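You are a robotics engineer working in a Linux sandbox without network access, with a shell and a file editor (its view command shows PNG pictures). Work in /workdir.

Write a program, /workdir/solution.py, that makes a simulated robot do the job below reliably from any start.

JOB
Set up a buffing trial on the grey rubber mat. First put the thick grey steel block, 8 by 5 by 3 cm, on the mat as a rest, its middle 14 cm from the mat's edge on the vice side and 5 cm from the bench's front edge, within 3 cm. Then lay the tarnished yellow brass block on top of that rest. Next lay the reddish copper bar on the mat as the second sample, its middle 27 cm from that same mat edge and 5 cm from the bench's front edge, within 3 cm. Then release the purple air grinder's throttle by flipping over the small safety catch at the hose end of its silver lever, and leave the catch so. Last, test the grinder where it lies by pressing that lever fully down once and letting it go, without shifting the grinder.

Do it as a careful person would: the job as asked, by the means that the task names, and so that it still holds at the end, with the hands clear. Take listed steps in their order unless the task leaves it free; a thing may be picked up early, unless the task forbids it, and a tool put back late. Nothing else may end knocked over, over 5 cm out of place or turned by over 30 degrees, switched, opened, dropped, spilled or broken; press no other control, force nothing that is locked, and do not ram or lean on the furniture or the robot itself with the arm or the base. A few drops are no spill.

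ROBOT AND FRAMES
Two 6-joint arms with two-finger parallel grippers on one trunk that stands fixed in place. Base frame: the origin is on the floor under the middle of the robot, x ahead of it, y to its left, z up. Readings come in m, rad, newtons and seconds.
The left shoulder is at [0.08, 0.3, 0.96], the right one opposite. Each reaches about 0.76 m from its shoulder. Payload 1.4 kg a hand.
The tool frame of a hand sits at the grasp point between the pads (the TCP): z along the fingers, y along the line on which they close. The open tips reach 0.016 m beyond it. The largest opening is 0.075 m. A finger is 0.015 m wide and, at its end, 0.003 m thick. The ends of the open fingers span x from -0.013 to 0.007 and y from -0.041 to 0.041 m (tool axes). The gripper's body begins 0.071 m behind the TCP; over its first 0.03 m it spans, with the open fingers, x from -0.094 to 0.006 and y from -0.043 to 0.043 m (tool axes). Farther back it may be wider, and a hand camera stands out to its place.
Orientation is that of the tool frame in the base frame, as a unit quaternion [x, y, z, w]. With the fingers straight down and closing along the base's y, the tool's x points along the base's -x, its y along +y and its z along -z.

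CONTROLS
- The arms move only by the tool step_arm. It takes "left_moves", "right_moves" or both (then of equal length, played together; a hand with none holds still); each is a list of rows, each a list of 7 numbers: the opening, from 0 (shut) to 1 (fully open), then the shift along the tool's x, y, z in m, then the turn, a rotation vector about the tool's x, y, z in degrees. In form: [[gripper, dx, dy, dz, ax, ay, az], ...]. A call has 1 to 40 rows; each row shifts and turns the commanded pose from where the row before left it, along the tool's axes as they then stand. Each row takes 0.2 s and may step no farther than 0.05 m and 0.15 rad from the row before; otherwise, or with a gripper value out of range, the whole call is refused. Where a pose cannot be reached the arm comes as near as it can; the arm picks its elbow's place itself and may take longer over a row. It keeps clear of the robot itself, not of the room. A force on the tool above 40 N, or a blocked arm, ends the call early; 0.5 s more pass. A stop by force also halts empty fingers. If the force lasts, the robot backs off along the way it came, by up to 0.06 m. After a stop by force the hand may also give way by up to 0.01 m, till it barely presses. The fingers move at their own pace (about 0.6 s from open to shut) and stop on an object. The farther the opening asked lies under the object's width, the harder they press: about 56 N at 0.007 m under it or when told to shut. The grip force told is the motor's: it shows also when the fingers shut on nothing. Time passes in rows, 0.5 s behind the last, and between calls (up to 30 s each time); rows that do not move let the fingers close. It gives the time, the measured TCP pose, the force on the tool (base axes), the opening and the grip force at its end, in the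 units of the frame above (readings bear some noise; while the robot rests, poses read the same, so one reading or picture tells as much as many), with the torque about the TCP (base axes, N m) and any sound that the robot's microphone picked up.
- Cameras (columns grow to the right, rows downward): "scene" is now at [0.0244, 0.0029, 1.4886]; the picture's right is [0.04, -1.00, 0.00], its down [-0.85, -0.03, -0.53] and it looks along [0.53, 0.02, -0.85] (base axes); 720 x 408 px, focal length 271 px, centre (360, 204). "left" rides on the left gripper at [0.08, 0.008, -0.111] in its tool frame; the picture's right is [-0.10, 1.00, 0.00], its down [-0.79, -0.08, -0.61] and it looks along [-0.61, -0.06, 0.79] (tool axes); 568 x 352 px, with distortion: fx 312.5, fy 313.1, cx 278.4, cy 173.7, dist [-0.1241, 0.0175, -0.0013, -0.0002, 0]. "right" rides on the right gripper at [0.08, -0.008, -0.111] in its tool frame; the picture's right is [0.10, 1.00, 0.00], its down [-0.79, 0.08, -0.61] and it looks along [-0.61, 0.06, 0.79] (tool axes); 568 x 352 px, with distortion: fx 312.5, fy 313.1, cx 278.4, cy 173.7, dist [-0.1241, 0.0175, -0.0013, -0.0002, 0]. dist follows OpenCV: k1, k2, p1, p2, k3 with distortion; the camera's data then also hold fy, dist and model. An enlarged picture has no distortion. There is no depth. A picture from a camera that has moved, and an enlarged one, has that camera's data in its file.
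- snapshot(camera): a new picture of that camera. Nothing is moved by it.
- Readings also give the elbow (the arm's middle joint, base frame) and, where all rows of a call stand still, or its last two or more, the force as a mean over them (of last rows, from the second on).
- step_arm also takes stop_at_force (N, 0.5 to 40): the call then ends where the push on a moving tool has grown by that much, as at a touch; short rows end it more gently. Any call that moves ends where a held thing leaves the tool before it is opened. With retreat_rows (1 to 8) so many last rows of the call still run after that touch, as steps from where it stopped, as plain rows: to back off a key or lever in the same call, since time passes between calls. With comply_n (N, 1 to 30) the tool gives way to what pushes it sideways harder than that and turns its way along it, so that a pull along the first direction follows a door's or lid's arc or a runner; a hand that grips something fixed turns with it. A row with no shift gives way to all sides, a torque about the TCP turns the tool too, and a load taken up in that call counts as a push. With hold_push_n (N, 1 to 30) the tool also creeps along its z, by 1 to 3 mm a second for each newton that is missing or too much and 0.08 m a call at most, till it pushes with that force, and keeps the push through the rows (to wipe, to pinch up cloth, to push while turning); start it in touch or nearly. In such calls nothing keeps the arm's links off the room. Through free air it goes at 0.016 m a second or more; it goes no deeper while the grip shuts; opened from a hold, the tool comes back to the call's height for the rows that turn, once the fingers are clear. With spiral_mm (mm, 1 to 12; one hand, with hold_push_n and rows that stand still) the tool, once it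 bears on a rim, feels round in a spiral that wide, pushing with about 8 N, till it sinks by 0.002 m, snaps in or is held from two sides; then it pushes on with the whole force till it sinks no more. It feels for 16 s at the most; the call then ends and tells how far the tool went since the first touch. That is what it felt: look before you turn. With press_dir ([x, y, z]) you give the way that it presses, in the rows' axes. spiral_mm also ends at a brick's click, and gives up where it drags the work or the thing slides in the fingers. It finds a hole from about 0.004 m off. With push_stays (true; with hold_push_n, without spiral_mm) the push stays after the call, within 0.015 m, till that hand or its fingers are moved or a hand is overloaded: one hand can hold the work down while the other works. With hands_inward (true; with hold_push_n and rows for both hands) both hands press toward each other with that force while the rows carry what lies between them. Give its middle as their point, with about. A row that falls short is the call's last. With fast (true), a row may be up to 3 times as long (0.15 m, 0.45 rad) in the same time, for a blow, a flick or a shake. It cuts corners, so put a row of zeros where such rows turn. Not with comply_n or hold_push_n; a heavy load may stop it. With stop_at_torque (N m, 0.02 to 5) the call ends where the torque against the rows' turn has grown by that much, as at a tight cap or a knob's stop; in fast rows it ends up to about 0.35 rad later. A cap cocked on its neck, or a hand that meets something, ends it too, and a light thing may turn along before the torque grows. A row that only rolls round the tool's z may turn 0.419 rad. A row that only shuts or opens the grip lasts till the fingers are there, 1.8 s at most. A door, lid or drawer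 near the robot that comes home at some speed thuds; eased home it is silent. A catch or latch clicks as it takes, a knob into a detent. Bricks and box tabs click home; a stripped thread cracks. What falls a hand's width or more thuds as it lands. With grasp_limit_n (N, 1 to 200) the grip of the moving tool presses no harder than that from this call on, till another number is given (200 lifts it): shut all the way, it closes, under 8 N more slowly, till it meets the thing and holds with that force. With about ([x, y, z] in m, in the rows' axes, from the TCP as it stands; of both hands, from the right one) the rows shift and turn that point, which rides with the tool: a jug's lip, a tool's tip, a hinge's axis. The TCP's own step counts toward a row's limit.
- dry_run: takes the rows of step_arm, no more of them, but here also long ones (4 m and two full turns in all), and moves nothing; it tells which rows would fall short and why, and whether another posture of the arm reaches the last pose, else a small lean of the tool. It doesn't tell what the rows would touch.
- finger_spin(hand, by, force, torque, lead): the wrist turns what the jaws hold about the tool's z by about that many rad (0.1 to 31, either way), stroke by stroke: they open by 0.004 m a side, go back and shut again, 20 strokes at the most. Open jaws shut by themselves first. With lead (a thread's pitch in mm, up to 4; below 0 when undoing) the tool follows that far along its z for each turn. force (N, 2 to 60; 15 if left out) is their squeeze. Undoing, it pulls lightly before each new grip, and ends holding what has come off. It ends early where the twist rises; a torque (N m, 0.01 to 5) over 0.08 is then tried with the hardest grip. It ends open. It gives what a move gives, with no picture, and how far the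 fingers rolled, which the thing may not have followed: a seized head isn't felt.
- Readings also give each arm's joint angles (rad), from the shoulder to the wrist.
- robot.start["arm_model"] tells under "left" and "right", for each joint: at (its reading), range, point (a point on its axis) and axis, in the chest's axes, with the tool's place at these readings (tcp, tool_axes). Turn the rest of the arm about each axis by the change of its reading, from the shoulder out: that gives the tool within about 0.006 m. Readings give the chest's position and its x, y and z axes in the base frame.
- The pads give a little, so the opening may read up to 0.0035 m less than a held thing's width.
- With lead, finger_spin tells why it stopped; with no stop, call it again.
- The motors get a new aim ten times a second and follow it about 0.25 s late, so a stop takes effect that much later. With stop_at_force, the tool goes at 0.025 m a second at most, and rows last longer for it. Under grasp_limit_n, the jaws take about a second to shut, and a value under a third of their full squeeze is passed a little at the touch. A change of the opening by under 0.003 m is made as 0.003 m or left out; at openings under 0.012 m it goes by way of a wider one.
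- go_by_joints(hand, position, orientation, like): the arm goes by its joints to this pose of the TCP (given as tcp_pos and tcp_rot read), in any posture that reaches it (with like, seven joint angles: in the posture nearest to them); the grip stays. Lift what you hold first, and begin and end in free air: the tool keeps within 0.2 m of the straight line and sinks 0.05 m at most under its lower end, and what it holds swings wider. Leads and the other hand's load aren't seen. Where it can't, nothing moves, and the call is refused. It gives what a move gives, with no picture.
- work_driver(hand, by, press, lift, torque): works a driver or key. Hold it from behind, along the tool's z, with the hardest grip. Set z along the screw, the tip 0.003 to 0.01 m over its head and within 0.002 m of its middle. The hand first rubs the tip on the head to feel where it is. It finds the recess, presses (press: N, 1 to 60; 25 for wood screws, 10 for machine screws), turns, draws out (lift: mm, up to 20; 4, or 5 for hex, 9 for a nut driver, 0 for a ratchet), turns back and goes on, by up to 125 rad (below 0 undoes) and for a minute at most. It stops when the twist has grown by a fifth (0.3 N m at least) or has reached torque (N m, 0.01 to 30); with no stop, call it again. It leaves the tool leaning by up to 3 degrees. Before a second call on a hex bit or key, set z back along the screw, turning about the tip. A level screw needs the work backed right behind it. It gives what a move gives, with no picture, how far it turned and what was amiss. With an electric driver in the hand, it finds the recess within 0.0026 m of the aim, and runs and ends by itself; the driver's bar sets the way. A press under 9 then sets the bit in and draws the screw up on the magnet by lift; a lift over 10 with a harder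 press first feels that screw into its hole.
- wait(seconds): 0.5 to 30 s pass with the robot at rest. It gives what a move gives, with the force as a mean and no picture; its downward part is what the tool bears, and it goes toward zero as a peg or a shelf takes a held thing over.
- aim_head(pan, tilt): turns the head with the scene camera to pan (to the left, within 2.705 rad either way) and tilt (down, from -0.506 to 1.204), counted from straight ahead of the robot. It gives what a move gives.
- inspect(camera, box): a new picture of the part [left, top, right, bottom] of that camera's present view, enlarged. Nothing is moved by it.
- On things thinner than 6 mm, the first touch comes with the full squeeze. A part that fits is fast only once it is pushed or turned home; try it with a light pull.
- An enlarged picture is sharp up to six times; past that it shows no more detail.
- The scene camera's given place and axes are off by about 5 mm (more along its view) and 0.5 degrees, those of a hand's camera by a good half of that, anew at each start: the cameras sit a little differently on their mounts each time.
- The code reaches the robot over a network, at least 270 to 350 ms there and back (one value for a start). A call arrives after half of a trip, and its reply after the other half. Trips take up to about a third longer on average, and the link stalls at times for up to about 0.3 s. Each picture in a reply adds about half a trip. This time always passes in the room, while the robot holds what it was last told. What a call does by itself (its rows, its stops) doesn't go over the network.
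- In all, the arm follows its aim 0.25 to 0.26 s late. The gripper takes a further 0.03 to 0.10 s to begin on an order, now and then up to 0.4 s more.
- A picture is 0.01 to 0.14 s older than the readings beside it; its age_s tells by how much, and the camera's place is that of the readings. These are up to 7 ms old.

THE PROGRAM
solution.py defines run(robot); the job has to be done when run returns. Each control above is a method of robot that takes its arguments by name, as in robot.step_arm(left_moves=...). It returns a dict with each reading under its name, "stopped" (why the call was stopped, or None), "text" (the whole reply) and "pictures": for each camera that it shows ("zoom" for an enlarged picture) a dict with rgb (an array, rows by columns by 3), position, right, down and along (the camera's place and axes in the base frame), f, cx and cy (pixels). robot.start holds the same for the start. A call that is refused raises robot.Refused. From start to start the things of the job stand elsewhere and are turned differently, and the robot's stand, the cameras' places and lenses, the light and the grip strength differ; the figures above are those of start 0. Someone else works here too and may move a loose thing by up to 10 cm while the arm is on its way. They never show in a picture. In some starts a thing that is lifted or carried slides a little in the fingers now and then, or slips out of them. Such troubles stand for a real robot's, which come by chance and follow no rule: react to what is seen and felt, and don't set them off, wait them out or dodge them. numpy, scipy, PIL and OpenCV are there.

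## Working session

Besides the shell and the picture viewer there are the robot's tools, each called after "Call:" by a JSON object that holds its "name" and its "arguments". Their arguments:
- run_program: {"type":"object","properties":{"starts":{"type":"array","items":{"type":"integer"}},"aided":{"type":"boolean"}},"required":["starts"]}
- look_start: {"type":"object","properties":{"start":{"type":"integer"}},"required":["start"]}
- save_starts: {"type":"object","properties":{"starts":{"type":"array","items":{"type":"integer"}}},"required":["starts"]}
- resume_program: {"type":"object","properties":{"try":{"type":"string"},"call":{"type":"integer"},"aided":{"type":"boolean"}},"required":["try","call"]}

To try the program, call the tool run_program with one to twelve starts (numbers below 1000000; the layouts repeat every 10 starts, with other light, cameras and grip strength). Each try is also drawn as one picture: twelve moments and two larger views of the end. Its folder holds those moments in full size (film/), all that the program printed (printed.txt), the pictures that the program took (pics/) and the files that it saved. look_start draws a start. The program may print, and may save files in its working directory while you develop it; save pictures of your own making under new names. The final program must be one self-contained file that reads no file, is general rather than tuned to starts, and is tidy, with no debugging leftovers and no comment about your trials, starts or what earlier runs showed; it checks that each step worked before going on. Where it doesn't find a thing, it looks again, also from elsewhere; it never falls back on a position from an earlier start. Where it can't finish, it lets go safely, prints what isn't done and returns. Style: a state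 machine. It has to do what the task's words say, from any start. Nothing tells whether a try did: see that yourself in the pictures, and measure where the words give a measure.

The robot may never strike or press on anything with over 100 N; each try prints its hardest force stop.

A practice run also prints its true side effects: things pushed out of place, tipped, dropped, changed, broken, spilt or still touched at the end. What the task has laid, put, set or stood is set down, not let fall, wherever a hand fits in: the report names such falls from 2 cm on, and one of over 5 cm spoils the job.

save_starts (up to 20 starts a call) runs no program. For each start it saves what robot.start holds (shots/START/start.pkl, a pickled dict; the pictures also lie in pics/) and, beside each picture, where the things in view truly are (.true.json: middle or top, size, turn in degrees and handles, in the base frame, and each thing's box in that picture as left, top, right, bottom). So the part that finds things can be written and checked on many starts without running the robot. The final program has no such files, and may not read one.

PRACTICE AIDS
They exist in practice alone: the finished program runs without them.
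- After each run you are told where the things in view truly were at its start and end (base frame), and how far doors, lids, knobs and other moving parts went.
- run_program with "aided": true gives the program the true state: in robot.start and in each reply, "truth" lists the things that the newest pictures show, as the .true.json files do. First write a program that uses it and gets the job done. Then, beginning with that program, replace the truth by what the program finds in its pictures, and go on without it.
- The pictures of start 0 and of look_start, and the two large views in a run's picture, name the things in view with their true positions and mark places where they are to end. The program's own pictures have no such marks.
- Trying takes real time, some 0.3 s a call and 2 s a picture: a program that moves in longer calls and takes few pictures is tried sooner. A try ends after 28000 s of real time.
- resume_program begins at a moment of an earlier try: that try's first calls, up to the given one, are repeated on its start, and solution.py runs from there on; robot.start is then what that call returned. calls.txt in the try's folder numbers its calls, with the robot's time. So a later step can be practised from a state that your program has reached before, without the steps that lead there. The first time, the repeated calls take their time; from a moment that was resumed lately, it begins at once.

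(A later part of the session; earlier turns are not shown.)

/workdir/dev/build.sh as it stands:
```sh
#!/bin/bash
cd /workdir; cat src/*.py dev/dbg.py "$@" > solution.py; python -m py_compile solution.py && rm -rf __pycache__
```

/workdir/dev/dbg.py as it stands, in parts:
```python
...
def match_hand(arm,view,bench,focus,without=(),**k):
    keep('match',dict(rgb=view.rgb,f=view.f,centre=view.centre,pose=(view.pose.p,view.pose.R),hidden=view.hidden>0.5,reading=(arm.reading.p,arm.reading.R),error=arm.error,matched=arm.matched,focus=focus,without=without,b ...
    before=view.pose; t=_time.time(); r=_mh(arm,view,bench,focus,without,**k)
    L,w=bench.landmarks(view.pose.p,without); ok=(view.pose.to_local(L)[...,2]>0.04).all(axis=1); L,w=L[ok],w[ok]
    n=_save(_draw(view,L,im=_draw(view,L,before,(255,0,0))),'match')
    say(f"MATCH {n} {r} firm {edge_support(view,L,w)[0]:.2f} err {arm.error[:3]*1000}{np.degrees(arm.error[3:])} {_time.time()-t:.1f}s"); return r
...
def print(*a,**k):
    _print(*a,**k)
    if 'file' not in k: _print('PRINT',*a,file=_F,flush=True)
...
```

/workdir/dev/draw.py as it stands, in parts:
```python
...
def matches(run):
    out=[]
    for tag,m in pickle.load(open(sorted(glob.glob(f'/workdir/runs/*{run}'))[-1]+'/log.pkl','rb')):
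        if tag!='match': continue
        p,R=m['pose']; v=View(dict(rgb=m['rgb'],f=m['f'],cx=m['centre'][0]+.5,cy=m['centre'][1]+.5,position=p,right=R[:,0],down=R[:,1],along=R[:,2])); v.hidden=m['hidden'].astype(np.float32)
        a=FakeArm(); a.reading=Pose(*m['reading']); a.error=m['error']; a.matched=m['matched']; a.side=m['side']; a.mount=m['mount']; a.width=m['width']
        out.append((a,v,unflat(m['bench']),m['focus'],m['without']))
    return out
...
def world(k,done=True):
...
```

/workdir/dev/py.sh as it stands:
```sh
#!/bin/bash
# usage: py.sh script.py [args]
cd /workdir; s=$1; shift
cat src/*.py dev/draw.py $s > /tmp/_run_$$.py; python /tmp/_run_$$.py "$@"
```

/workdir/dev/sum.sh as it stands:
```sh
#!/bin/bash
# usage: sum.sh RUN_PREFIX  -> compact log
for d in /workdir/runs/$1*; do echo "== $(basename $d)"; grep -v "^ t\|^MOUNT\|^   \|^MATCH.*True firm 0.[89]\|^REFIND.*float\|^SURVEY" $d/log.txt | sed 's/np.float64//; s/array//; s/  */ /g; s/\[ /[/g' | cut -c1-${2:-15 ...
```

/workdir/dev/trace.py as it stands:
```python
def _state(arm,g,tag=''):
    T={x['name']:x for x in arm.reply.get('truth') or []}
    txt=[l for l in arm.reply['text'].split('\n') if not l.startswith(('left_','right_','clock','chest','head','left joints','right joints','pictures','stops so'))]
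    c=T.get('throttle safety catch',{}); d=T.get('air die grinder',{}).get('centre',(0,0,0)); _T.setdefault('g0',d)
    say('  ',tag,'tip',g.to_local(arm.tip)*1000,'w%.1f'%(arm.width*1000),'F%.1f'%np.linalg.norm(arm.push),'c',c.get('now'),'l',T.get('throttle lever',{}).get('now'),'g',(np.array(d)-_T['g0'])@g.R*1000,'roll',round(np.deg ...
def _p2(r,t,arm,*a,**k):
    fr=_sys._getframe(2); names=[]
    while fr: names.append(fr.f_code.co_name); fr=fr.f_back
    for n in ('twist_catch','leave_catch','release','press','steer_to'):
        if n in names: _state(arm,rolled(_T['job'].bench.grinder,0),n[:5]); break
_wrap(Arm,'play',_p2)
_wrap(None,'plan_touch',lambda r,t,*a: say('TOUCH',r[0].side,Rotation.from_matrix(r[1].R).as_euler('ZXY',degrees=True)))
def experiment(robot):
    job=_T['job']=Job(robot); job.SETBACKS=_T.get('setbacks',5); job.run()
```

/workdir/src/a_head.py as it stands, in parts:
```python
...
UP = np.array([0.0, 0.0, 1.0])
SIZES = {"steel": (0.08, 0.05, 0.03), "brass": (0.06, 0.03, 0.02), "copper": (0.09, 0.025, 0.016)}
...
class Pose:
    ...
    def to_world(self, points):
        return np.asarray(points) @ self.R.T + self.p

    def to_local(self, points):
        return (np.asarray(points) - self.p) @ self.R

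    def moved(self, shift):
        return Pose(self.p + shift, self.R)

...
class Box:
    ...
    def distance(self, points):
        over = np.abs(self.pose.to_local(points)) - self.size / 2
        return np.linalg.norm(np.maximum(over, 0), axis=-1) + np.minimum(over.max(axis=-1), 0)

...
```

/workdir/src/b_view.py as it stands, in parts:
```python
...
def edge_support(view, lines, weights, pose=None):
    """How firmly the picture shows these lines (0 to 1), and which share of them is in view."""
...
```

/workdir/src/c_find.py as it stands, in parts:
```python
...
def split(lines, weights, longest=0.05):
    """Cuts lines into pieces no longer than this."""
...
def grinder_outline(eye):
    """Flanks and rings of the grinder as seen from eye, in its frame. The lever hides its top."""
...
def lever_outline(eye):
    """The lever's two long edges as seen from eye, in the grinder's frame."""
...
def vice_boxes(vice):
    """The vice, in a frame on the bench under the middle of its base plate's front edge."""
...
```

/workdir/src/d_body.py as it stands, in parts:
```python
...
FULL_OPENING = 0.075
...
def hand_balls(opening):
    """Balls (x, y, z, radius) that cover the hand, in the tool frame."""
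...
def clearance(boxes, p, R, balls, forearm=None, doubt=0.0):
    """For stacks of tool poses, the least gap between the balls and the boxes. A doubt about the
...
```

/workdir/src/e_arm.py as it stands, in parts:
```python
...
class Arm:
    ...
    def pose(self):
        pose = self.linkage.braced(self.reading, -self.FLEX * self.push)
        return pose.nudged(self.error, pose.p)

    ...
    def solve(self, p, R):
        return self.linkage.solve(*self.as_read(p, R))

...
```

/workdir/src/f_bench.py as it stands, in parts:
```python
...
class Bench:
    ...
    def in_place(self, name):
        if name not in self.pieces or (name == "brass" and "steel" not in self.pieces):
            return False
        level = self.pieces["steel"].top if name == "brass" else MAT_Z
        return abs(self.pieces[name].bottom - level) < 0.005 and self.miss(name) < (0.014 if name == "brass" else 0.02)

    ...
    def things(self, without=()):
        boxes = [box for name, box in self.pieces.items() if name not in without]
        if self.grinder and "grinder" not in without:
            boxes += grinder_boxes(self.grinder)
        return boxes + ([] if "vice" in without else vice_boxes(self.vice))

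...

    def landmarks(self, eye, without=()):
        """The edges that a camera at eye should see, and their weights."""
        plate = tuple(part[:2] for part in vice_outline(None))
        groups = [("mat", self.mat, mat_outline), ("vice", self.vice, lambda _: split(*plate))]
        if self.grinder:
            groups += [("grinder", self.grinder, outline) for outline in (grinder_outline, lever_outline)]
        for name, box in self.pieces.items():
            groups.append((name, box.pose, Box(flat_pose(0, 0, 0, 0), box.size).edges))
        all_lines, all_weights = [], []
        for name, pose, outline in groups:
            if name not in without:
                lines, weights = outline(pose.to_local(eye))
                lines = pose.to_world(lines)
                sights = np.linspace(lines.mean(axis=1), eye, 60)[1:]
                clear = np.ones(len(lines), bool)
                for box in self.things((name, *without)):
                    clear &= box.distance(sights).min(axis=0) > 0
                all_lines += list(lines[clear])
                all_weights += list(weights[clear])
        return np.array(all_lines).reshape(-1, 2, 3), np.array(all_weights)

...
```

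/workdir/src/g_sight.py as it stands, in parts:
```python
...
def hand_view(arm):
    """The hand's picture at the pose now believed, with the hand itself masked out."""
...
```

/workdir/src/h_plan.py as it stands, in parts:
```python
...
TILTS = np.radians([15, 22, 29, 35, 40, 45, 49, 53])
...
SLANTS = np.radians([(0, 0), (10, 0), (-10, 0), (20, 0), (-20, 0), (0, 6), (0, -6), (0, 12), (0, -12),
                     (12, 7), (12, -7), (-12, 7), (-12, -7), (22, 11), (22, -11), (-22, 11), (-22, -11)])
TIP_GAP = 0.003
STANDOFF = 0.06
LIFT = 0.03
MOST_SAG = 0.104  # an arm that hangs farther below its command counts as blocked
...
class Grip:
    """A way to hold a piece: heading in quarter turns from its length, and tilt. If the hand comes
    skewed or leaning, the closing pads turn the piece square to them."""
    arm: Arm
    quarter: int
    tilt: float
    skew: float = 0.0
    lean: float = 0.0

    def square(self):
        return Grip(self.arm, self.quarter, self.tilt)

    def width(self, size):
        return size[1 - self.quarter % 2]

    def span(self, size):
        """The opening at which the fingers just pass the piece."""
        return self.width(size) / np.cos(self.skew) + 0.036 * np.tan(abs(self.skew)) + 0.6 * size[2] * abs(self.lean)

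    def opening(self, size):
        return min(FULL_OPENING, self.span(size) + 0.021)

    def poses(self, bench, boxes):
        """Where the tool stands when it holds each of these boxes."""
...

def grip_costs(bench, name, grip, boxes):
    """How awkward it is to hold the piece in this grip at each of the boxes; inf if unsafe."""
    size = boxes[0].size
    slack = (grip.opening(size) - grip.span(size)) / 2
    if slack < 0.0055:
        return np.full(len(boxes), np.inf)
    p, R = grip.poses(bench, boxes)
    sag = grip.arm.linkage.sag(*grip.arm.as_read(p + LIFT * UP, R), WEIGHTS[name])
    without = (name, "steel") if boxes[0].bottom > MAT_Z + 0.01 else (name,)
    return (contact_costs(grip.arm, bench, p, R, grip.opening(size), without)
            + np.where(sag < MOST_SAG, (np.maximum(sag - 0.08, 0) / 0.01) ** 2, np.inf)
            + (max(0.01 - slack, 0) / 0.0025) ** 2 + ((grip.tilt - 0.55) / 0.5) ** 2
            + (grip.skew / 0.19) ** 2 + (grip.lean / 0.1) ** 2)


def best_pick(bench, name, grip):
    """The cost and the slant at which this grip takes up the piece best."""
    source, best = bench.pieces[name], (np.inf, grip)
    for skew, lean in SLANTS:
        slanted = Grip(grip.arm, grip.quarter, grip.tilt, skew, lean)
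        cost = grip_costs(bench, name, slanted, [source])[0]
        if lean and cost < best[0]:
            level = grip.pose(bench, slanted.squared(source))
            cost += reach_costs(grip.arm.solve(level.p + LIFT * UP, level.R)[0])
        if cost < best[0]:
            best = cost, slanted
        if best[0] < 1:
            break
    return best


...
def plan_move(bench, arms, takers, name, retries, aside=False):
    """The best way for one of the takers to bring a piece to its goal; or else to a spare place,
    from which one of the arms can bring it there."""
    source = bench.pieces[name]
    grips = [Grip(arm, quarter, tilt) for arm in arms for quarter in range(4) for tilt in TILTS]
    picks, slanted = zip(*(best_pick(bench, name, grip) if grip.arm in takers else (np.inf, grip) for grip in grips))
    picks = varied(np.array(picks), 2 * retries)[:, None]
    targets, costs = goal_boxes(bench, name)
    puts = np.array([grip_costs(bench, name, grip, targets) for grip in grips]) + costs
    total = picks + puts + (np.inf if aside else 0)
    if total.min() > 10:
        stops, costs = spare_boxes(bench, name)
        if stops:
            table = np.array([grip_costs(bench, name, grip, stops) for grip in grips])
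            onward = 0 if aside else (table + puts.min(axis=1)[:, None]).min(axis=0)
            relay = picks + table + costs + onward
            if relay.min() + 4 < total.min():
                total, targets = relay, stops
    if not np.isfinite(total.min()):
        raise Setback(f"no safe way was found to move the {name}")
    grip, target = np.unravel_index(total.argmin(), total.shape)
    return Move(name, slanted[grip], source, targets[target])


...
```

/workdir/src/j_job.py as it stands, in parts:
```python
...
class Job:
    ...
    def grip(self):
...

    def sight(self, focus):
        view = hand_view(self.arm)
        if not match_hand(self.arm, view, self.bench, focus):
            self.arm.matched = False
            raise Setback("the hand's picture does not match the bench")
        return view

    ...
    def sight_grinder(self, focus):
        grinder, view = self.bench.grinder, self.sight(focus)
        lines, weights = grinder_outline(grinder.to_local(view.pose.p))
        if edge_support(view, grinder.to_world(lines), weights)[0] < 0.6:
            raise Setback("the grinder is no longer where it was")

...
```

View /tmp/a.png

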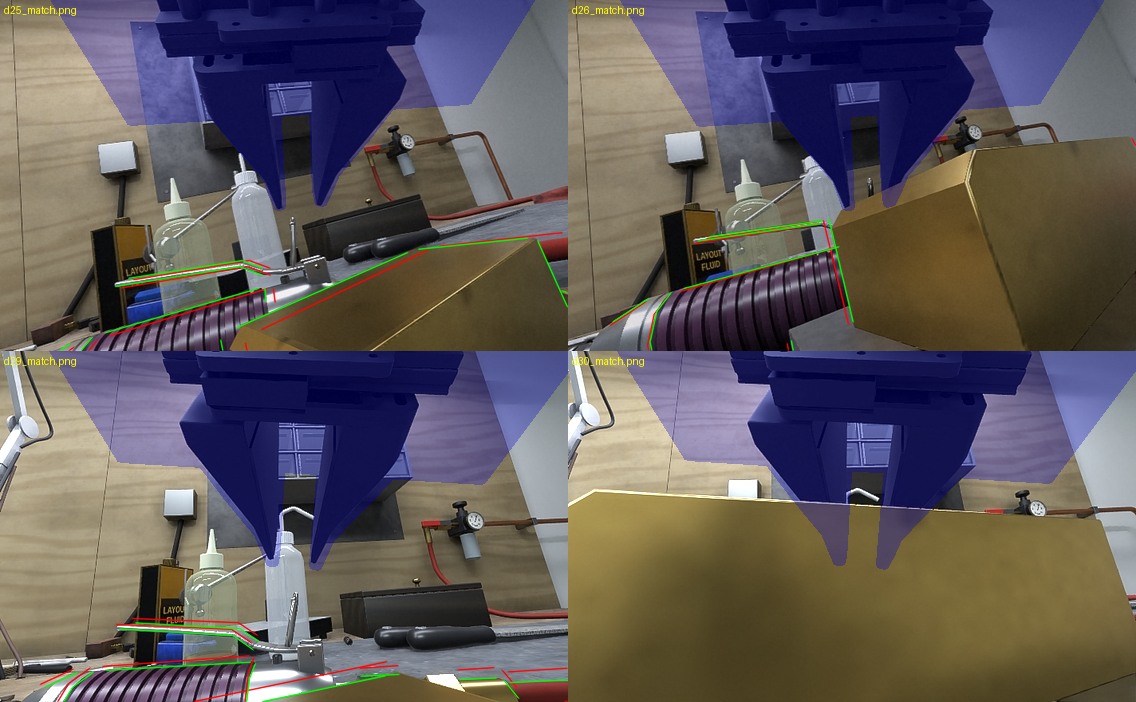

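```bash
cd /workdir; cat > /tmp/sub.py <<'EOF'
def sub(path, *pairs):
    s=open(path).read()
    for a,b in pairs:
        assert s.count(a)==1,(path,a,s.count(a))
        s=s.replace(a,b)
    open(path,'w').write(s)
EOF
PYTHONPATH=/tmp python - <<'EOF'
from sub import sub
sub('src/f_bench.py',
('''                sights = np.linspace(lines.mean(axis=1), eye, 60)[1:]
                clear = np.ones(len(lines), bool)
                for box in self.things((name, *without)):
                    clear &= box.distance(sights).min(axis=0) > 0
''','''                clear = self.in_sight(lines.mean(axis=1), eye, (name, *without))
'''),
('''    def landmarks(self, eye, without=()):''','''    def in_sight(self, points, eye, without):
        sights = np.linspace(points, eye, 60)[1:]
        return np.all([box.distance(sights).min(axis=0) > 0 for box in self.things(without)], axis=0)

    def grinder_support(self, view):
        """How firmly the picture shows the grinder at its known place, and which share of it is in view."""
        eye = self.grinder.to_local(view.pose.p)
        lines = np.concatenate([grinder_outline(eye)[0], lever_outline(eye)[0]])
        lines, weights = split(self.grinder.to_world(lines), np.ones(len(lines)), 0.015)
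        clear = self.in_sight(lines.mean(axis=1), view.pose.p, ("grinder",))
        if not clear.any():
            return 0.0, 0.0
        firm, seen = edge_support(view, lines[clear], weights[clear])
        return firm, seen * clear.mean()

    def landmarks(self, eye, without=()):'''))
sub('src/j_job.py',
('''    def sight(self, focus):
        view = hand_view(self.arm)
        if not''','''    def sight(self, focus, view=None):
        view = view or hand_view(self.arm)
        if not'''),
('''        grinder, view = self.bench.grinder, self.sight(focus)
        lines, weights = grinder_outline(grinder.to_local(view.pose.p))
        if edge_support(view, grinder.to_world(lines), weights)[0] < 0.6:
            raise''','''        """Close up, the stack may hide the grinder; then the last sighting has to do."""
        view = hand_view(self.arm)
        if self.arm.matched and self.bench.grinder_support(view)[1] < 0.2:
            return
        if self.bench.grinder_support(self.sight(focus, view))[0] < 0.6:
            raise'''))
EOF
cat > /tmp/t1.py <<'EOF'
for run in ('030_start3','030_start31','030_start32'):
    out=[]
    for a,v,b,focus,wo in matches(run):
        if focus[2]>0.905 and b.in_place('copper') and not wo:
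            s0=b.grinder_support(v); a.linkage=world.__globals__.setdefault('LK',{s:x.linkage for s,x in zip(('left','right'),world(0,False)[1])})[a.side]; a.push=np.zeros(3); a.FLEX=0
            ok=match_hand(a,v,b,focus); s=b.grinder_support(v); out.append('%s%d:%.2f/%.2f'%(a.side[0],ok,*s))
    print(run,*out)
b,arms=world(5,False)
m=matches('030_start5'); b=m[-1][2]; b.pieces['brass']=Box(b.pieces['steel'].pose.moved(0.025*UP),np.array(SIZES['brass']))
arm=arms[0]; arm.error=[x[0].error for x in m if x[0].side=='left'][-1]; print(arm.error)
src=b.pieces['copper']; print(b.vice.to_local(src.pose.p),src.pose.yaw)
for err in (arm.error,np.zeros(6)):
  arm.error=err
  for lean in (0,6,12,18):
    out=[]
    for skew in (-10,0,10,20,30):
        c=[grip_costs(b,'copper',Grip(arm,0,t,np.radians(skew),np.radians(lean)),[src])[0]-(np.radians(skew)/0.19)**2-(np.radians(lean)/0.1)**2 for t in TILTS]
        out.append('s%d:%.0f@%.0f'%(skew,min(c),np.degrees(TILTS[np.argmin(c)])))
    print(lean,*out)
for t in TILTS:
    g=Grip(arm,0,t,0,np.radians(6)); p,R=g.poses(b,[src]); sp,fa=arm.solve(p,R)
    print(round(np.degrees(t)),sp,[np.round(clearance([bx],p,R,hand_balls(g.opening(src.size)),None,0.02)[0],3) for bx in vice_boxes(b.vice)],clearance(vice_boxes(b.vice),p-0.06*R[...,2],R,hand_balls(g.opening(src.size)),None,0.02))
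EOF
dev/py.sh /tmp/t1.py | sed 's/np.float64//g'
```

```text
030_start3 l1:0.93/1.00 l1:0.97/0.37 l1:0.97/0.40 r1:0.96/1.00 r1:0.97/0.55 r0:0.00/0.00 l1:0.97/0.94 l1:0.98/0.37 r1:0.96/0.92 r1:0.98/0.49 r0:0.09/0.01 l1:0.92/1.00 l1:0.95/0.39 l1:0.99/0.37
030_start31 l1:0.88/1.00 l1:0.97/0.36 l1:0.98/0.35 l1:0.88/1.00 l1:0.96/0.52 l1:0.92/0.42 l1:0.89/0.95 l1:0.95/0.47 l1:0.93/0.41 l1:0.95/0.92 l1:0.97/0.56 l1:0.92/0.39 l1:0.86/1.00 l1:0.94/0.49 l1:0.96/0.38
030_start32 l1:0.92/1.00 l1:0.97/0.56 l1:0.93/0.46 l1:0.89/1.00 l1:0.97/0.49 l1:0.93/0.46 l1:0.91/0.95 l1:0.97/0.56 l1:0.94/0.44 l1:0.94/0.94 l1:0.97/0.55 l1:0.94/0.47
[-0.0015  0.01   -0.0021  0.0221 -0.002  -0.0038]
[ 0.0788 -0.1191  0.008 ] 0.006672049183770597
0 s-10:inf@15 s0:inf@15 s10:inf@15 s20:inf@15 s30:inf@15
6 s-10:inf@15 s0:inf@15 s10:inf@15 s20:inf@15 s30:inf@15
12 s-10:inf@15 s0:inf@15 s10:inf@15 s20:inf@15 s30:inf@15
18 s-10:9@29 s0:9@35 s10:8@35 s20:7@40 s30:5@53
0 s-10:inf@15 s0:inf@15 s10:inf@15 s20:inf@15 s30:inf@15
6 s-10:inf@15 s0:inf@15 s10:inf@15 s20:inf@15 s30:inf@15
12 s-10:inf@15 s0:inf@15 s10:inf@15 s20:inf@15 s30:inf@15
18 s-10:9@29 s0:9@29 s10:8@35 s20:7@40 s30:5@53
15 [-0.0016] [(0.001), (0.008), (0.03), (0.022), (0.017), (0.06), (0.047), (0.06)] [0.0181]
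22 [0.0283] [(0.001), (0.008), (0.029), (0.016), (0.016), (0.06), (0.045), (0.06)] [0.0149]
29 [0.0589] [(0.001), (0.007), (0.029), (0.011), (0.016), (0.059), (0.044), (0.06)] [0.0141]
35 [0.0856] [(0.001), (0.007), (0.028), (0.01), (0.016), (0.057), (0.042), (0.06)] [0.0133]
40 [0.1079] [(0.001), (0.007), (0.028), (0.009), (0.016), (0.056), (0.041), (0.06)] [0.0125]
45 [0.13] [(0.0), (0.006), (0.028), (0.008), (0.016), (0.056), (0.037), (0.06)] [0.0117]
49 [0.1474] [(0.0), (0.004), (0.027), (0.008), (0.016), (0.056), (0.031), (0.06)] [0.0109]
53 [0.1645] [(0.0), (0.002), (0.027), (0.009), (0.016), (0.056), (0.027), (0.06)] [0.0102]
```

```bash
cd /workdir; PYTHONPATH=/tmp python - <<'EOF'
from sub import sub
sub('src/h_plan.py',
('''    lean: float = 0.0

    def square(self):
        return Grip(self.arm, self.quarter, self.tilt)
''','''    lean: float = 0.0
    slack: float = SLACKS[0]

    def square(self):
        return Grip(self.arm, self.quarter, self.tilt)
'''),
('self.span(size) + 0.021)','self.span(size) + 2 * self.slack)'),
('TIP_GAP = 0.003\n','SLACKS = (0.0105, 0.006)  # between each open finger and the piece\nTIP_GAP = 0.003\n'),
('''    for skew, lean in SLANTS:
        slanted = Grip(grip.arm, grip.quarter, grip.tilt, skew, lean)
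        cost = grip_costs(bench, name, slanted, [source])[0]
''','''    if grip.arm.solve(*grip.poses(bench, [source]))[0][0] < -0.07:
        return best
    for slack, (skew, lean) in itertools.product(SLACKS, SLANTS):
        slanted = Grip(grip.arm, grip.quarter, grip.tilt, skew, lean, slack)
        if slant_cost(slanted, source.size) > best[0]:
            continue
        cost = grip_costs(bench, name, slanted, [source])[0]
'''),
('''            best = cost, slanted
        if best[0] < 1:
            break
''','''            best = cost, slanted
'''),
('''    size = boxes[0].size
    slack = (grip.opening(size) - grip.span(size)) / 2
    if slack < 0.0055:
        return np.full(len(boxes), np.inf)
    p, R''','''    size = boxes[0].size
    p, R'''),
('''            + np.where(sag < MOST_SAG, (np.maximum(sag - 0.08, 0) / 0.01) ** 2, np.inf)
            + (max(0.01 - slack, 0) / 0.0025) ** 2 + ((grip.tilt - 0.55) / 0.5) ** 2
            + (grip.skew / 0.19) ** 2 + (grip.lean / 0.1) ** 2)''','''            + np.where(sag < MOST_SAG, (np.maximum(sag - 0.08, 0) / 0.01) ** 2, np.inf) + slant_cost(grip, size))'''),
('''def grip_costs(bench''','''def slant_cost(grip, size):
    slack = (grip.opening(size) - grip.span(size)) / 2
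    tight = (max(0.01 - slack, 0) / 0.0025) ** 2 if slack > 0.0055 else np.inf
    return tight + ((grip.tilt - 0.55) / 0.5) ** 2 + (grip.skew / 0.19) ** 2 + (grip.lean / 0.1) ** 2


def grip_costs(bench'''),
('if slant_cost(slanted, source.size) > best[0]:','if slant_cost(slanted, source.size) >= best[0]:'),
('''for quarter in range(4) for tilt in TILTS]
    picks''','''for quarter in range(4) for tilt in TILTS
             if source.size[1 - quarter % 2] < FULL_OPENING]
    picks'''))
EOF
cat > /tmp/t2.py <<'EOF'
for k in range(10):
  b,arms=world(k,False)
  out=[]
  for name in SIZES:
    for it in range(3):
        t=time.time(); m=plan_move(b,arms,arms,name,0); g=m.grip
        c=(best_pick(b,name,g.square())[0],grip_costs(b,name,g.square(),[m.target])[0])
        b.pieces[name]=m.target
        out.append(f"{name[0]}:{g.arm.side[0]}q{g.quarter} t{np.degrees(g.tilt):.0f} s{np.degrees(g.skew):.0f} l{np.degrees(g.lean):.0f}{'N' if g.slack<0.01 else ''} c{c[0]:.0f}+{c[1]:.0f}"+('' if b.in_place(name) else ' R')+f" {time.time()-t:.0f}s")
        if b.in_place(name): break
  print(k,*out,sep=' | ')
EOF
cp /tmp/t2.py dev/t_plan.py; dev/py.sh /tmp/t2.py; dev/build.sh dev/trace.py
```

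```text
0 | s:lq0 t22 s10 l0 c1+2 1s | b:lq2 t40 s12 l7 c6+0 2s | c:lq0 t45 s0 l0 c3+1 1s
1 | s:lq0 t45 s0 l0 c0+2 0s | b:lq0 t53 s-22 l-11 c12+1 6s | c:lq0 t29 s0 l0 c3+0 R 3s | c:rq0 t49 s0 l0 c0+0 1s
2 | s:lq2 t40 s0 l0 c0+0 0s | b:lq2 t45 s0 l-6 c5+0 1s | c:lq0 t49 s0 l0 c0+1 0s
3 | s:lq0 t45 s0 l0 c0+2 1s | b:lq0 t53 s-12 l-7N c14+1 6s | c:lq0 t35 s0 l0N c7+0 R 3s | c:rq0 t49 s0 l0 c0+0 1s
4 | s:lq0 t22 s-10 l0 c4+2 1s | b:lq0 t35 s0 l0 c0+0 1s | c:lq0 t45 s0 l6 c6+1 1s
5 | s:lq2 t45 s0 l0 c0+2 R 2s | s:rq2 t40 s0 l0 c1+0 1s | b:lq0 t45 s0 l0 c0+0 R 3s | b:rq0 t40 s0 l0 c0+0 1s | c:lq0 t45 s0 l6N c9+0 R 2s | c:rq0 t53 s0 l0 c1+1 0s
6 | s:lq0 t22 s10 l0 c5+3 R 2s | s:rq0 t40 s0 l0 c0+0 1s | b:lq0 t49 s0 l0 c0+0 1s | c:lq0 t35 s0 l0 c4+0 R 2s | c:rq0 t49 s0 l0 c0+0 1s
7 | s:lq0 t35 s0 l0 c0+0 1s | b:lq2 t29 s10 l0 c5+0 2s | c:lq0 t45 s0 l0N c7+0 1s
8 | s:lq2 t40 s-10 l0 c4+0 1s | b:lq1 t40 s0 l6 c3+1 1s | c:lq0 t49 s0 l0 c1+1 0s
9 | s:lq0 t45 s-12 l-7 c4+2 1s | b:lq0 t45 s0 l-6 c3+0 1s | c:lq0 t29 s0 l0 c5+0 R 3s | c:rq0 t49 s0 l0 c0+0 1s
```

Call:
{"name": "run_program", "arguments": {"starts": [5,3,31,32,44,46], "aided": true}}

```text
start 5: the program ran to its end; ended at 583 s after 272 calls; force stops 1, the hardest at 40 N; side effects: none; picture: runs/031_start5/film.png
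truly, at the start (base frame, m): rough steel block middle [0.54, 0.121, 0.895], turned -142.0 degrees; rubber bench mat top [0.575, -0.26, 0.888], turned -90.0 degrees; tarnished brass block middle [0.645, 0.107, 0.89], turned -25.0 degrees; tarnished copper bar middle [0.578, 0.218, 0.888], turned 0.0 degrees; throttle safety catch middle [0.643, -0.137, 0.948], turned to -0.0 degrees (shut 0.0, open 65.0); throttle lever middle [0.651, -0.099, 0.942], turned to -0.0 degrees (shut 0.0, open 10.0); vice handle middle [0.374, 0.338, 0.933], turned to -39.4 degrees (shut 0.0, open 360.0); vice tommy bar middle [0.371, 0.38, 0.882], slid to -0.0 (shut 0.0, open 0.132); lamp power switch middle [0.479, -0.1, 0.767], turned to 14.0 degrees (shut -14.0, open 14.0); air hose coupler middle [0.63, -0.197, 0.908], turned -12.0 degrees; coupler locking sleeve middle [0.634, -0.176, 0.908], slid to -0.0 (shut 0.0, open 0.005); vice jaw middle [0.468, 0.338, 0.955], slid to -0.0004 (shut -0.036, open 0.07); aluminium workpiece middle [0.48, 0.335, 1.023], turned -90.0 degrees; rubber bench mat middle [0.731, -0.344, 0.884], turned -91.0 degrees; air die grinder middle [0.652, -0.093, 0.912], turned -12.0 degrees; grinder spindle middle [0.681, 0.036, 0.909], turned to 0.0 degrees (shut 0.0, open 360.0)
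truly, at the end (base frame, m): rough steel block middle [0.551, -0.12, 0.903], turned -105.0 degrees; rubber bench mat top [0.575, -0.26, 0.888], turned -90.0 degrees; tarnished brass block middle [0.559, -0.12, 0.928], turned 66.0 degrees; tarnished copper bar middle [0.547, -0.253, 0.896], turned 60.0 degrees; throttle safety catch middle [0.599, -0.117, 0.926], turned to 64.4 degrees (shut 0.0, open 65.0); throttle lever middle [0.605, -0.091, 0.925], turned to -0.0 degrees (shut 0.0, open 10.0); vice handle middle [0.374, 0.338, 0.933], turned to -39.4 degrees (shut 0.0, open 360.0); vice tommy bar middle [0.371, 0.38, 0.882], slid to -0.0 (shut 0.0, open 0.132); aluminium workpiece middle [0.48, 0.335, 1.023], turned -90.0 degrees; vice jaw middle [0.468, 0.338, 0.955], slid to -0.0004 (shut -0.036, open 0.07)
truly, parts that move: throttle safety catch turns from 0 (shut) to 65 (open) degrees: -0 at the start, -0 to 64.4 on the way, 64.4 at the end; throttle lever turns from 0 (shut) to 10 (open) degrees: -0 at the start, -0 to 0.3 on the way, -0 at the end; vice handle turns from 0 (shut) to 360 (open) degrees: -39.4 at the start, -39.4 to -39.4 on the way, -39.4 at the end; vice tommy bar slides from 0 (shut) to 132 (open) mm: -0 at the start, -0 to -0 on the way, -0 at the end; lamp power switch turns from -14 (shut) to 14 (open) degrees: 14 at the start, 14 to 14 on the way, 14 at the end; coupler locking sleeve slides from 0 (shut) to 5 (open) mm: -0 at the start, -0 to -0 on the way, -0 at the end; vice jaw slides from -36 (shut) to 70 (open) mm: -0.4 at the start, -0.4 to -0.4 on the way, -0.4 at the end; grinder spindle turns from 0 (shut) to 360 (open) degrees: 0 at the start, 0 to 2959.7 on the way, 2959.7 at the end
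press: the right arm was stopped in row 7 (right hand): the force on the tool passed its limit at 40 N (the readings are from after the stop); the commanded pose is now the measured one
All done.

start 3: the program ran to its end; ended at 474 s after 219 calls; force stops 0; side effects: none; picture: runs/031_start3/film.png
truly, at the start (base frame, m): rough steel block middle [0.491, 0.155, 0.895], turned 34.0 degrees; rubber bench mat top [0.525, -0.21, 0.888], turned -90.0 degrees; tarnished brass block middle [0.618, 0.163, 0.89], turned 36.0 degrees; tarnished copper bar middle [0.529, 0.266, 0.888], turned 0.0 degrees; throttle lever middle [0.601, -0.049, 0.942], turned to -0.0 degrees (shut 0.0, open 10.0); vice jaw middle [0.418, 0.388, 0.955], slid to -0.0004 (shut -0.036, open 0.07); vice handle middle [0.324, 0.388, 0.933], turned to -39.4 degrees (shut 0.0, open 360.0); vice tommy bar middle [0.321, 0.43, 0.882], slid to -0.0 (shut 0.0, open 0.132); air hose coupler middle [0.58, -0.147, 0.908], turned -12.0 degrees; coupler locking sleeve middle [0.584, -0.126, 0.908], slid to -0.0 (shut 0.0, open 0.005); fine buffing disc middle [0.635, 0.107, 0.909], turned -12.0 degrees; lamp power switch middle [0.429, -0.05, 0.767], turned to 14.0 degrees (shut -14.0, open 14.0); grinder spindle middle [0.631, 0.086, 0.909], turned to 0.0 degrees (shut 0.0, open 360.0); rubber bench mat middle [0.681, -0.294, 0.884], turned -91.0 degrees; air die grinder middle [0.602, -0.043, 0.912], turned -12.0 degrees; steel bushing middle [0.725, 0.088, 0.888], turned -90.0 degrees
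truly, at the end (base frame, m): rough steel block middle [0.498, -0.077, 0.903], turned -84.0 degrees; rubber bench mat top [0.525, -0.21, 0.888], turned -90.0 degrees; tarnished brass block middle [0.498, -0.077, 0.928], turned -76.0 degrees; tarnished copper bar middle [0.495, -0.202, 0.896], turned 66.0 degrees; throttle lever middle [0.613, -0.052, 0.942], turned to -0.0 degrees (shut 0.0, open 10.0); vice handle middle [0.324, 0.388, 0.933], turned to -39.4 degrees (shut 0.0, open 360.0); vice tommy bar middle [0.321, 0.43, 0.882], slid to -0.0 (shut 0.0, open 0.132); aluminium workpiece middle [0.43, 0.385, 1.023], turned -90.0 degrees; vice jaw middle [0.418, 0.388, 0.955], slid to -0.0004 (shut -0.036, open 0.07)
truly, parts that move: throttle lever turns from 0 (shut) to 10 (open) degrees: -0 at the start, -0 to 9.7 on the way, -0 at the end; vice jaw slides from -36 (shut) to 70 (open) mm: -0.4 at the start, -0.4 to -0.4 on the way, -0.4 at the end; vice handle turns from 0 (shut) to 360 (open) degrees: -39.4 at the start, -39.4 to -39.4 on the way, -39.4 at the end; vice tommy bar slides from 0 (shut) to 132 (open) mm: -0 at the start, -0 to -0 on the way, -0 at the end; coupler locking sleeve slides from 0 (shut) to 5 (open) mm: -0 at the start, -0 to -0 on the way, -0 at the end; lamp power switch turns from -14 (shut) to 14 (open) degrees: 14 at the start, 14 to 14 on the way, 14 at the end; grinder spindle turns from 0 (shut) to 360 (open) degrees: 0 at the start, -4.7 to 14184.8 on the way, 14184.8 at the end; throttle safety catch turns from 0 (shut) to 65 (open) degrees: -0 at the start, -0 to 64.7 on the way, 64.7 at the end
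press: the left arm was stopped in row 6 (left hand): the arm was blocked (hand on something outside); the commanded pose is now the measured one
All done.

start 31: the program ran to its end; ended at 471 s after 205 calls; force stops 0; side effects: none; picture: runs/031_start31/film.png
truly, at the start (base frame, m): rough steel block middle [0.488, 0.159, 0.895], turned -40.0 degrees; rubber bench mat top [0.525, -0.21, 0.888], turned -90.0 degrees; tarnished brass block middle [0.622, 0.182, 0.89], turned 45.0 degrees; tarnished copper bar middle [0.588, 0.26, 0.888], turned 0.0 degrees; throttle lever middle [0.601, -0.049, 0.942], turned to -0.0 degrees (shut 0.0, open 10.0); vice jaw middle [0.418, 0.388, 0.955], slid to -0.0004 (shut -0.036, open 0.07); vice handle middle [0.324, 0.388, 0.933], turned to -39.4 degrees (shut 0.0, open 360.0); air hose coupler middle [0.58, -0.147, 0.908], turned -12.0 degrees; coupler locking sleeve middle [0.584, -0.126, 0.908], slid to -0.0 (shut 0.0, open 0.005); fine buffing disc middle [0.635, 0.107, 0.909], turned -12.0 degrees; grinder spindle middle [0.631, 0.086, 0.909], turned to 0.0 degrees (shut 0.0, open 360.0); lamp power switch middle [0.429, -0.05, 0.767], turned to 14.0 degrees (shut -14.0, open 14.0); rubber bench mat middle [0.681, -0.294, 0.884], turned -91.0 degrees; air die grinder middle [0.602, -0.043, 0.912], turned -12.0 degrees; steel bushing middle [0.725, 0.088, 0.888], turned -90.0 degrees; stainless rag can middle [0.75, 0.29, 0.971], turned -90.0 degrees
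truly, at the end (base frame, m): rough steel block middle [0.5, -0.076, 0.903], turned -75.0 degrees; rubber bench mat top [0.525, -0.21, 0.888], turned -90.0 degrees; tarnished brass block middle [0.498, -0.076, 0.928], turned -75.0 degrees; tarnished copper bar middle [0.493, -0.207, 0.896], turned 58.0 degrees; throttle safety catch middle [0.599, -0.075, 0.944], turned to 64.6 degrees (shut 0.0, open 65.0); throttle lever middle [0.604, -0.049, 0.943], turned to -0.0 degrees (shut 0.0, open 10.0); vice handle middle [0.324, 0.388, 0.933], turned to -39.4 degrees (shut 0.0, open 360.0); vice tommy bar middle [0.321, 0.43, 0.882], slid to -0.0 (shut 0.0, open 0.132); aluminium workpiece middle [0.43, 0.385, 1.023], turned -90.0 degrees; vice jaw middle [0.418, 0.388, 0.955], slid to -0.0004 (shut -0.036, open 0.07)
truly, parts that move: throttle lever turns from 0 (shut) to 10 (open) degrees: -0 at the start, -0 to 1.5 on the way, -0 at the end; vice jaw slides from -36 (shut) to 70 (open) mm: -0.4 at the start, -0.4 to -0.4 on the way, -0.4 at the end; vice handle turns from 0 (shut) to 360 (open) degrees: -39.4 at the start, -39.4 to -39.4 on the way, -39.4 at the end; coupler locking sleeve slides from 0 (shut) to 5 (open) mm: -0 at the start, -0 to -0 on the way, -0 at the end; grinder spindle turns from 0 (shut) to 360 (open) degrees: 0 at the start, 0 to 10179.6 on the way, 10179.6 at the end; lamp power switch turns from -14 (shut) to 14 (open) degrees: 14 at the start, 14 to 14 on the way, 14 at the end; vice tommy bar slides from 0 (shut) to 132 (open) mm: -0 at the start, -0 to -0 on the way, -0 at the end; throttle safety catch turns from 0 (shut) to 65 (open) degrees: -0 at the start, -0 to 64.6 on the way, 64.6 at the end
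All done.

start 32: the program ran to its end; ended at 701 s after 297 calls; force stops 0; side effects: none; picture: runs/031_start32/film.png
truly, at the start (base frame, m): rough steel block middle [0.511, 0.207, 0.895], turned -173.0 degrees; rubber bench mat top [0.525, -0.16, 0.888], turned -90.0 degrees; tarnished brass block middle [0.606, 0.208, 0.89], turned -180.0 degrees; tarnished copper bar middle [0.568, 0.281, 0.888], turned 0.0 degrees; throttle lever middle [0.601, 0.001, 0.942], turned to -0.0 degrees (shut 0.0, open 10.0); vice jaw middle [0.418, 0.438, 0.955], slid to -0.0004 (shut -0.036, open 0.07); vice handle middle [0.324, 0.438, 0.933], turned to -39.4 degrees (shut 0.0, open 360.0); vice tommy bar middle [0.321, 0.48, 0.882], slid to -0.0 (shut 0.0, open 0.132); aluminium workpiece middle [0.43, 0.435, 1.023], turned -90.0 degrees; air hose coupler middle [0.58, -0.097, 0.908], turned -12.0 degrees; fine buffing disc middle [0.635, 0.157, 0.909], turned -12.0 degrees; grinder spindle middle [0.631, 0.136, 0.909], turned to 0.0 degrees (shut 0.0, open 360.0); rubber bench mat middle [0.681, -0.244, 0.884], turned -91.0 degrees; coupler locking sleeve middle [0.584, -0.076, 0.908], slid to -0.0 (shut 0.0, open 0.005); lamp power switch middle [0.429, 0.0, 0.767], turned to 14.0 degrees (shut -14.0, open 14.0); air die grinder middle [0.602, 0.007, 0.912], turned -12.0 degrees
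truly, at the end (base frame, m): rough steel block middle [0.499, -0.027, 0.903], turned 97.0 degrees; rubber bench mat top [0.525, -0.16, 0.888], turned -90.0 degrees; tarnished brass block middle [0.498, -0.026, 0.928], turned 97.0 degrees; tarnished copper bar middle [0.5, -0.156, 0.896], turned -68.0 degrees; throttle lever middle [0.603, 0.001, 0.942], turned to -0.0 degrees (shut 0.0, open 10.0); vice handle middle [0.324, 0.438, 0.933], turned to -39.4 degrees (shut 0.0, open 360.0); vice tommy bar middle [0.321, 0.48, 0.882], slid to -0.0 (shut 0.0, open 0.132); aluminium workpiece middle [0.43, 0.435, 1.023], turned -90.0 degrees; vice jaw middle [0.418, 0.438, 0.955], slid to -0.0004 (shut -0.036, open 0.07)
truly, parts that move: throttle lever turns from 0 (shut) to 10 (open) degrees: -0 at the start, -0 to 3.2 on the way, -0 at the end; vice jaw slides from -36 (shut) to 70 (open) mm: -0.4 at the start, -0.4 to -0.4 on the way, -0.4 at the end; vice handle turns from 0 (shut) to 360 (open) degrees: -39.4 at the start, -39.4 to -39.4 on the way, -39.4 at the end; vice tommy bar slides from 0 (shut) to 132 (open) mm: -0 at the start, -0 to -0 on the way, -0 at the end; grinder spindle turns from 0 (shut) to 360 (open) degrees: 0 at the start, 0 to 12109.4 on the way, 12109.4 at the end; coupler locking sleeve slides from 0 (shut) to 5 (open) mm: -0 at the start, -0 to -0 on the way, -0 at the end; lamp power switch turns from -14 (shut) to 14 (open) degrees: 14 at the start, 14 to 14 on the way, 14 at the end; throttle safety catch turns from 0 (shut) to 65 (open) degrees: -0 at the start, -0 to 64.5 on the way, 64.5 at the end
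reach: the brass is no longer where it was
carry: the steel is no longer where it was
carry: the steel is no longer where it was
carry: the steel is no longer where it was
All done.

start 44: the program ran to its end; ended at 552 s after 268 calls; force stops 0; side effects: none; picture: runs/031_start44/film.png
truly, at the start (base frame, m): rough steel block middle [0.424, 0.205, 0.895], turned 96.0 degrees; rubber bench mat top [0.475, -0.16, 0.888], turned -90.0 degrees; tarnished brass block middle [0.519, 0.216, 0.89], turned -33.0 degrees; tarnished copper bar middle [0.544, 0.318, 0.888], turned 0.0 degrees; throttle lever middle [0.551, 0.001, 0.942], turned to -0.0 degrees (shut 0.0, open 10.0); vice handle middle [0.274, 0.438, 0.933], turned to -39.4 degrees (shut 0.0, open 360.0); vice jaw middle [0.368, 0.438, 0.955], slid to -0.0004 (shut -0.036, open 0.07); vice tommy bar middle [0.271, 0.48, 0.882], slid to -0.0 (shut 0.0, open 0.132); air hose coupler middle [0.53, -0.097, 0.908], turned -12.0 degrees; fine buffing disc middle [0.585, 0.157, 0.909], turned -12.0 degrees; coupler locking sleeve middle [0.534, -0.076, 0.908], slid to -0.0 (shut 0.0, open 0.005); grinder spindle middle [0.581, 0.136, 0.909], turned to 0.0 degrees (shut 0.0, open 360.0); rubber bench mat middle [0.631, -0.244, 0.884], turned -91.0 degrees; lamp power switch middle [0.379, 0.0, 0.767], turned to 14.0 degrees (shut -14.0, open 14.0); air die grinder middle [0.552, 0.007, 0.912], turned -12.0 degrees; stainless rag can middle [0.7, 0.34, 0.971], turned -90.0 degrees
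truly, at the end (base frame, m): rough steel block middle [0.449, -0.028, 0.903], turned -74.0 degrees; rubber bench mat top [0.475, -0.16, 0.888], turned -90.0 degrees; tarnished brass block middle [0.449, -0.031, 0.928], turned -73.0 degrees; tarnished copper bar middle [0.452, -0.156, 0.896], turned -68.0 degrees; throttle lever middle [0.555, 0.0, 0.942], turned to -0.0 degrees (shut 0.0, open 10.0); vice handle middle [0.274, 0.438, 0.933], turned to -39.4 degrees (shut 0.0, open 360.0); vice tommy bar middle [0.271, 0.48, 0.882], slid to -0.0 (shut 0.0, open 0.132); aluminium workpiece middle [0.38, 0.435, 1.023], turned -90.0 degrees; vice jaw middle [0.368, 0.438, 0.955], slid to -0.0004 (shut -0.036, open 0.07)
truly, parts that move: throttle lever turns from 0 (shut) to 10 (open) degrees: -0 at the start, -0 to 1.9 on the way, -0 at the end; vice handle turns from 0 (shut) to 360 (open) degrees: -39.4 at the start, -39.4 to -39.4 on the way, -39.4 at the end; vice jaw slides from -36 (shut) to 70 (open) mm: -0.4 at the start, -0.4 to -0.4 on the way, -0.4 at the end; vice tommy bar slides from 0 (shut) to 132 (open) mm: -0 at the start, -0 to -0 on the way, -0 at the end; coupler locking sleeve slides from 0 (shut) to 5 (open) mm: -0 at the start, -0 to -0 on the way, -0 at the end; grinder spindle turns from 0 (shut) to 360 (open) degrees: 0 at the start, 0 to 12425.6 on the way, 12425.6 at the end; lamp power switch turns from -14 (shut) to 14 (open) degrees: 14 at the start, 14 to 14 on the way, 14 at the end; throttle safety catch turns from 0 (shut) to 65 (open) degrees: -0 at the start, -0 to 64.6 on the way, 64.6 at the end
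reach: the brass is no longer where it was
carry: the left arm was stopped in row 4 (left hand): the held thing left the tool; the commanded pose is now the measured one
All done.

start 46: the program ran to its end; ended at 594 s after 268 calls; force stops 0; side effects: none; picture: runs/031_start46/film.png
truly, at the start (base frame, m): rough steel block middle [0.498, 0.153, 0.895], turned -85.0 degrees; rubber bench mat top [0.525, -0.21, 0.888], turned -90.0 degrees; tarnished brass block middle [0.582, 0.153, 0.89], turned -8.0 degrees; tarnished copper bar middle [0.564, 0.261, 0.888], turned 0.0 degrees; throttle lever middle [0.601, -0.049, 0.942], turned to -0.0 degrees (shut 0.0, open 10.0); vice jaw middle [0.418, 0.388, 0.955], slid to -0.0004 (shut -0.036, open 0.07); vice handle middle [0.324, 0.388, 0.933], turned to -39.4 degrees (shut 0.0, open 360.0); vice tommy bar middle [0.321, 0.43, 0.882], slid to -0.0 (shut 0.0, open 0.132); air hose coupler middle [0.58, -0.147, 0.908], turned -12.0 degrees; coupler locking sleeve middle [0.584, -0.126, 0.908], slid to -0.0 (shut 0.0, open 0.005); fine buffing disc middle [0.635, 0.107, 0.909], turned -12.0 degrees; grinder spindle middle [0.631, 0.086, 0.909], turned to 0.0 degrees (shut 0.0, open 360.0); lamp power switch middle [0.429, -0.05, 0.767], turned to 14.0 degrees (shut -14.0, open 14.0); rubber bench mat middle [0.681, -0.294, 0.884], turned -91.0 degrees; air die grinder middle [0.602, -0.043, 0.912], turned -12.0 degrees; steel bushing middle [0.725, 0.088, 0.888], turned -90.0 degrees
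truly, at the end (base frame, m): rough steel block middle [0.494, -0.074, 0.903], turned -75.0 degrees; rubber bench mat top [0.525, -0.21, 0.888], turned -90.0 degrees; tarnished brass block middle [0.495, -0.076, 0.928], turned -68.0 degrees; tarnished copper bar middle [0.49, -0.195, 0.896], turned 67.0 degrees; throttle lever middle [0.61, -0.051, 0.942], turned to -0.0 degrees (shut 0.0, open 10.0); vice handle middle [0.324, 0.388, 0.933], turned to -39.4 degrees (shut 0.0, open 360.0); vice tommy bar middle [0.321, 0.43, 0.882], slid to -0.0 (shut 0.0, open 0.132); aluminium workpiece middle [0.43, 0.385, 1.023], turned -90.0 degrees; vice jaw middle [0.418, 0.388, 0.955], slid to -0.0004 (shut -0.036, open 0.07)
truly, parts that move: throttle lever turns from 0 (shut) to 10 (open) degrees: -0 at the start, -0 to 9.3 on the way, -0 at the end; vice jaw slides from -36 (shut) to 70 (open) mm: -0.4 at the start, -0.4 to -0.4 on the way, -0.4 at the end; vice handle turns from 0 (shut) to 360 (open) degrees: -39.4 at the start, -39.4 to -39.4 on the way, -39.4 at the end; vice tommy bar slides from 0 (shut) to 132 (open) mm: -0 at the start, -0 to -0 on the way, -0 at the end; coupler locking sleeve slides from 0 (shut) to 5 (open) mm: -0 at the start, -0 to -0 on the way, -0 at the end; grinder spindle turns from 0 (shut) to 360 (open) degrees: 0 at the start, 0 to 17240.9 on the way, 17240.9 at the end; lamp power switch turns from -14 (shut) to 14 (open) degrees: 14 at the start, 14 to 14 on the way, 14 at the end; throttle safety catch turns from 0 (shut) to 65 (open) degrees: -0 at the start, -0 to 64.8 on the way, 64.8 at the end
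reach: the steel is no longer where it was
clear: the left arm cannot reach that far
reach: the steel is no longer where it was
All done.
```

```bash
cd /workdir; dev/sum.sh 031 | grep -v "^PLAN\|^LOAD"
```

```text
== 031_start3
TOUCH right [-86. 0. 111.]
TOUCH left [-100.3 0. 115. ]
PRINT press: the left arm was stopped in row 6 (left hand): the arm was blocked (hand on something outside); the commanded pose is now the measured on
PRINT All done.
SURVEY d32 34s g (([162.8, -90.8, 29. ]), '79 roll 13 lean 50') brass[51.2 -142.9 48. ]-77 steel[52. -143.2 23. ]-84 copper[49.1 -267.4 16. ]66
 t455.2
== 031_start31
TOUCH left [-90. 0. 119.]
TOUCH left [-100.3 0. 115. ]
PRINT All done.
SURVEY d36 9s g (([157.8, -88. , 29. ]), '79 roll 0 lean 47') brass[49.5 -139.9 48. ]-75 steel[50.9 -140.5 23. ]-75 copper[45.2 -269.4 16. ]59
 t466.5
== 031_start32
PRINT reach: the brass is no longer where it was
REFIND steel None
PRINT carry: the steel is no longer where it was
MATCH d22 True firm 0.74 err [-8.1 3.6 2.8][-1.1 -0.2 0.7] 2.0s
REFIND steel None
PRINT carry: the steel is no longer where it was
MATCH d29 True firm 0.75 err [-6.8 3.2 2.8][-1.1 0.3 0.4] 2.6s
REFIND steel None
PRINT carry: the steel is no longer where it was
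TOUCH left [-90. 0. 119.]
TOUCH left [-100.3 0. 115. ]
PRINT All done.
SURVEY d56 9s g (([156.3, -88.7, 29. ]), '76 roll 9 lean 48') brass[50.2 -140.9 48. ]-82 steel[51.5 -141.8 23. ]-83 copper[53.2 -270.3 16. ]-68
 t696.5
== 031_start44
REFIND brass None
PRINT reach: the brass is no longer where it was
PRINT carry: the left arm was stopped in row 4 (left hand): the held thing left the tool; the commanded pose is now the measured one
TOUCH left [-90. 0. 127.]
TOUCH left [-100.3 0. 115. ]
PRINT All done.
SURVEY d35 31s g (([160.3, -92.1, 29. ]), '78 roll 5 lean 48') brass[50.4 -148.3 48. ]-73 steel[51.3 -145.2 23. ]-74 copper[53.3 -273.2 16. ]-68
 t534.7
== 031_start46
REFIND steel None
PRINT reach: the steel is no longer where it was
PRINT clear: the left arm cannot reach that far
REFIND steel None
PRINT reach: the steel is no longer where it was
MATCH d31 True firm 0.76 err [3.7 -8.2 -15.9][-3. 2.9 -0.8] 1.4s
TOUCH left [-86. 0. 117.]
TOUCH left [-100.3 0. 115. ]
PRINT All done.
SURVEY d44 7s g (([162.6, -89.3, 29. ]), '82 roll 4 lean 47') brass[48.2 -140.2 48. ]-68 steel[47.8 -138.2 23. ]-76 copper[44.7 -257.9 16. ]67
 t590.2
== 031_start5
TOUCH right [-90. 0. 115.]
TOUCH right [-87.7 0. 115. ]
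PRINT press: the right arm was stopped in row 7 (right hand): the force on the tool passed its limit at 40 N (the readings are from after the stop); t
PRINT All done.
SURVEY d48 7s g (([144.7, -88.8, 29. ]), '80 roll -6 lean 47') brass[63.3 -135.9 48. ]68 steel[53.5 -136. 23. ]75 copper[50.7 -271.3 16. ]61
 t578.6
```

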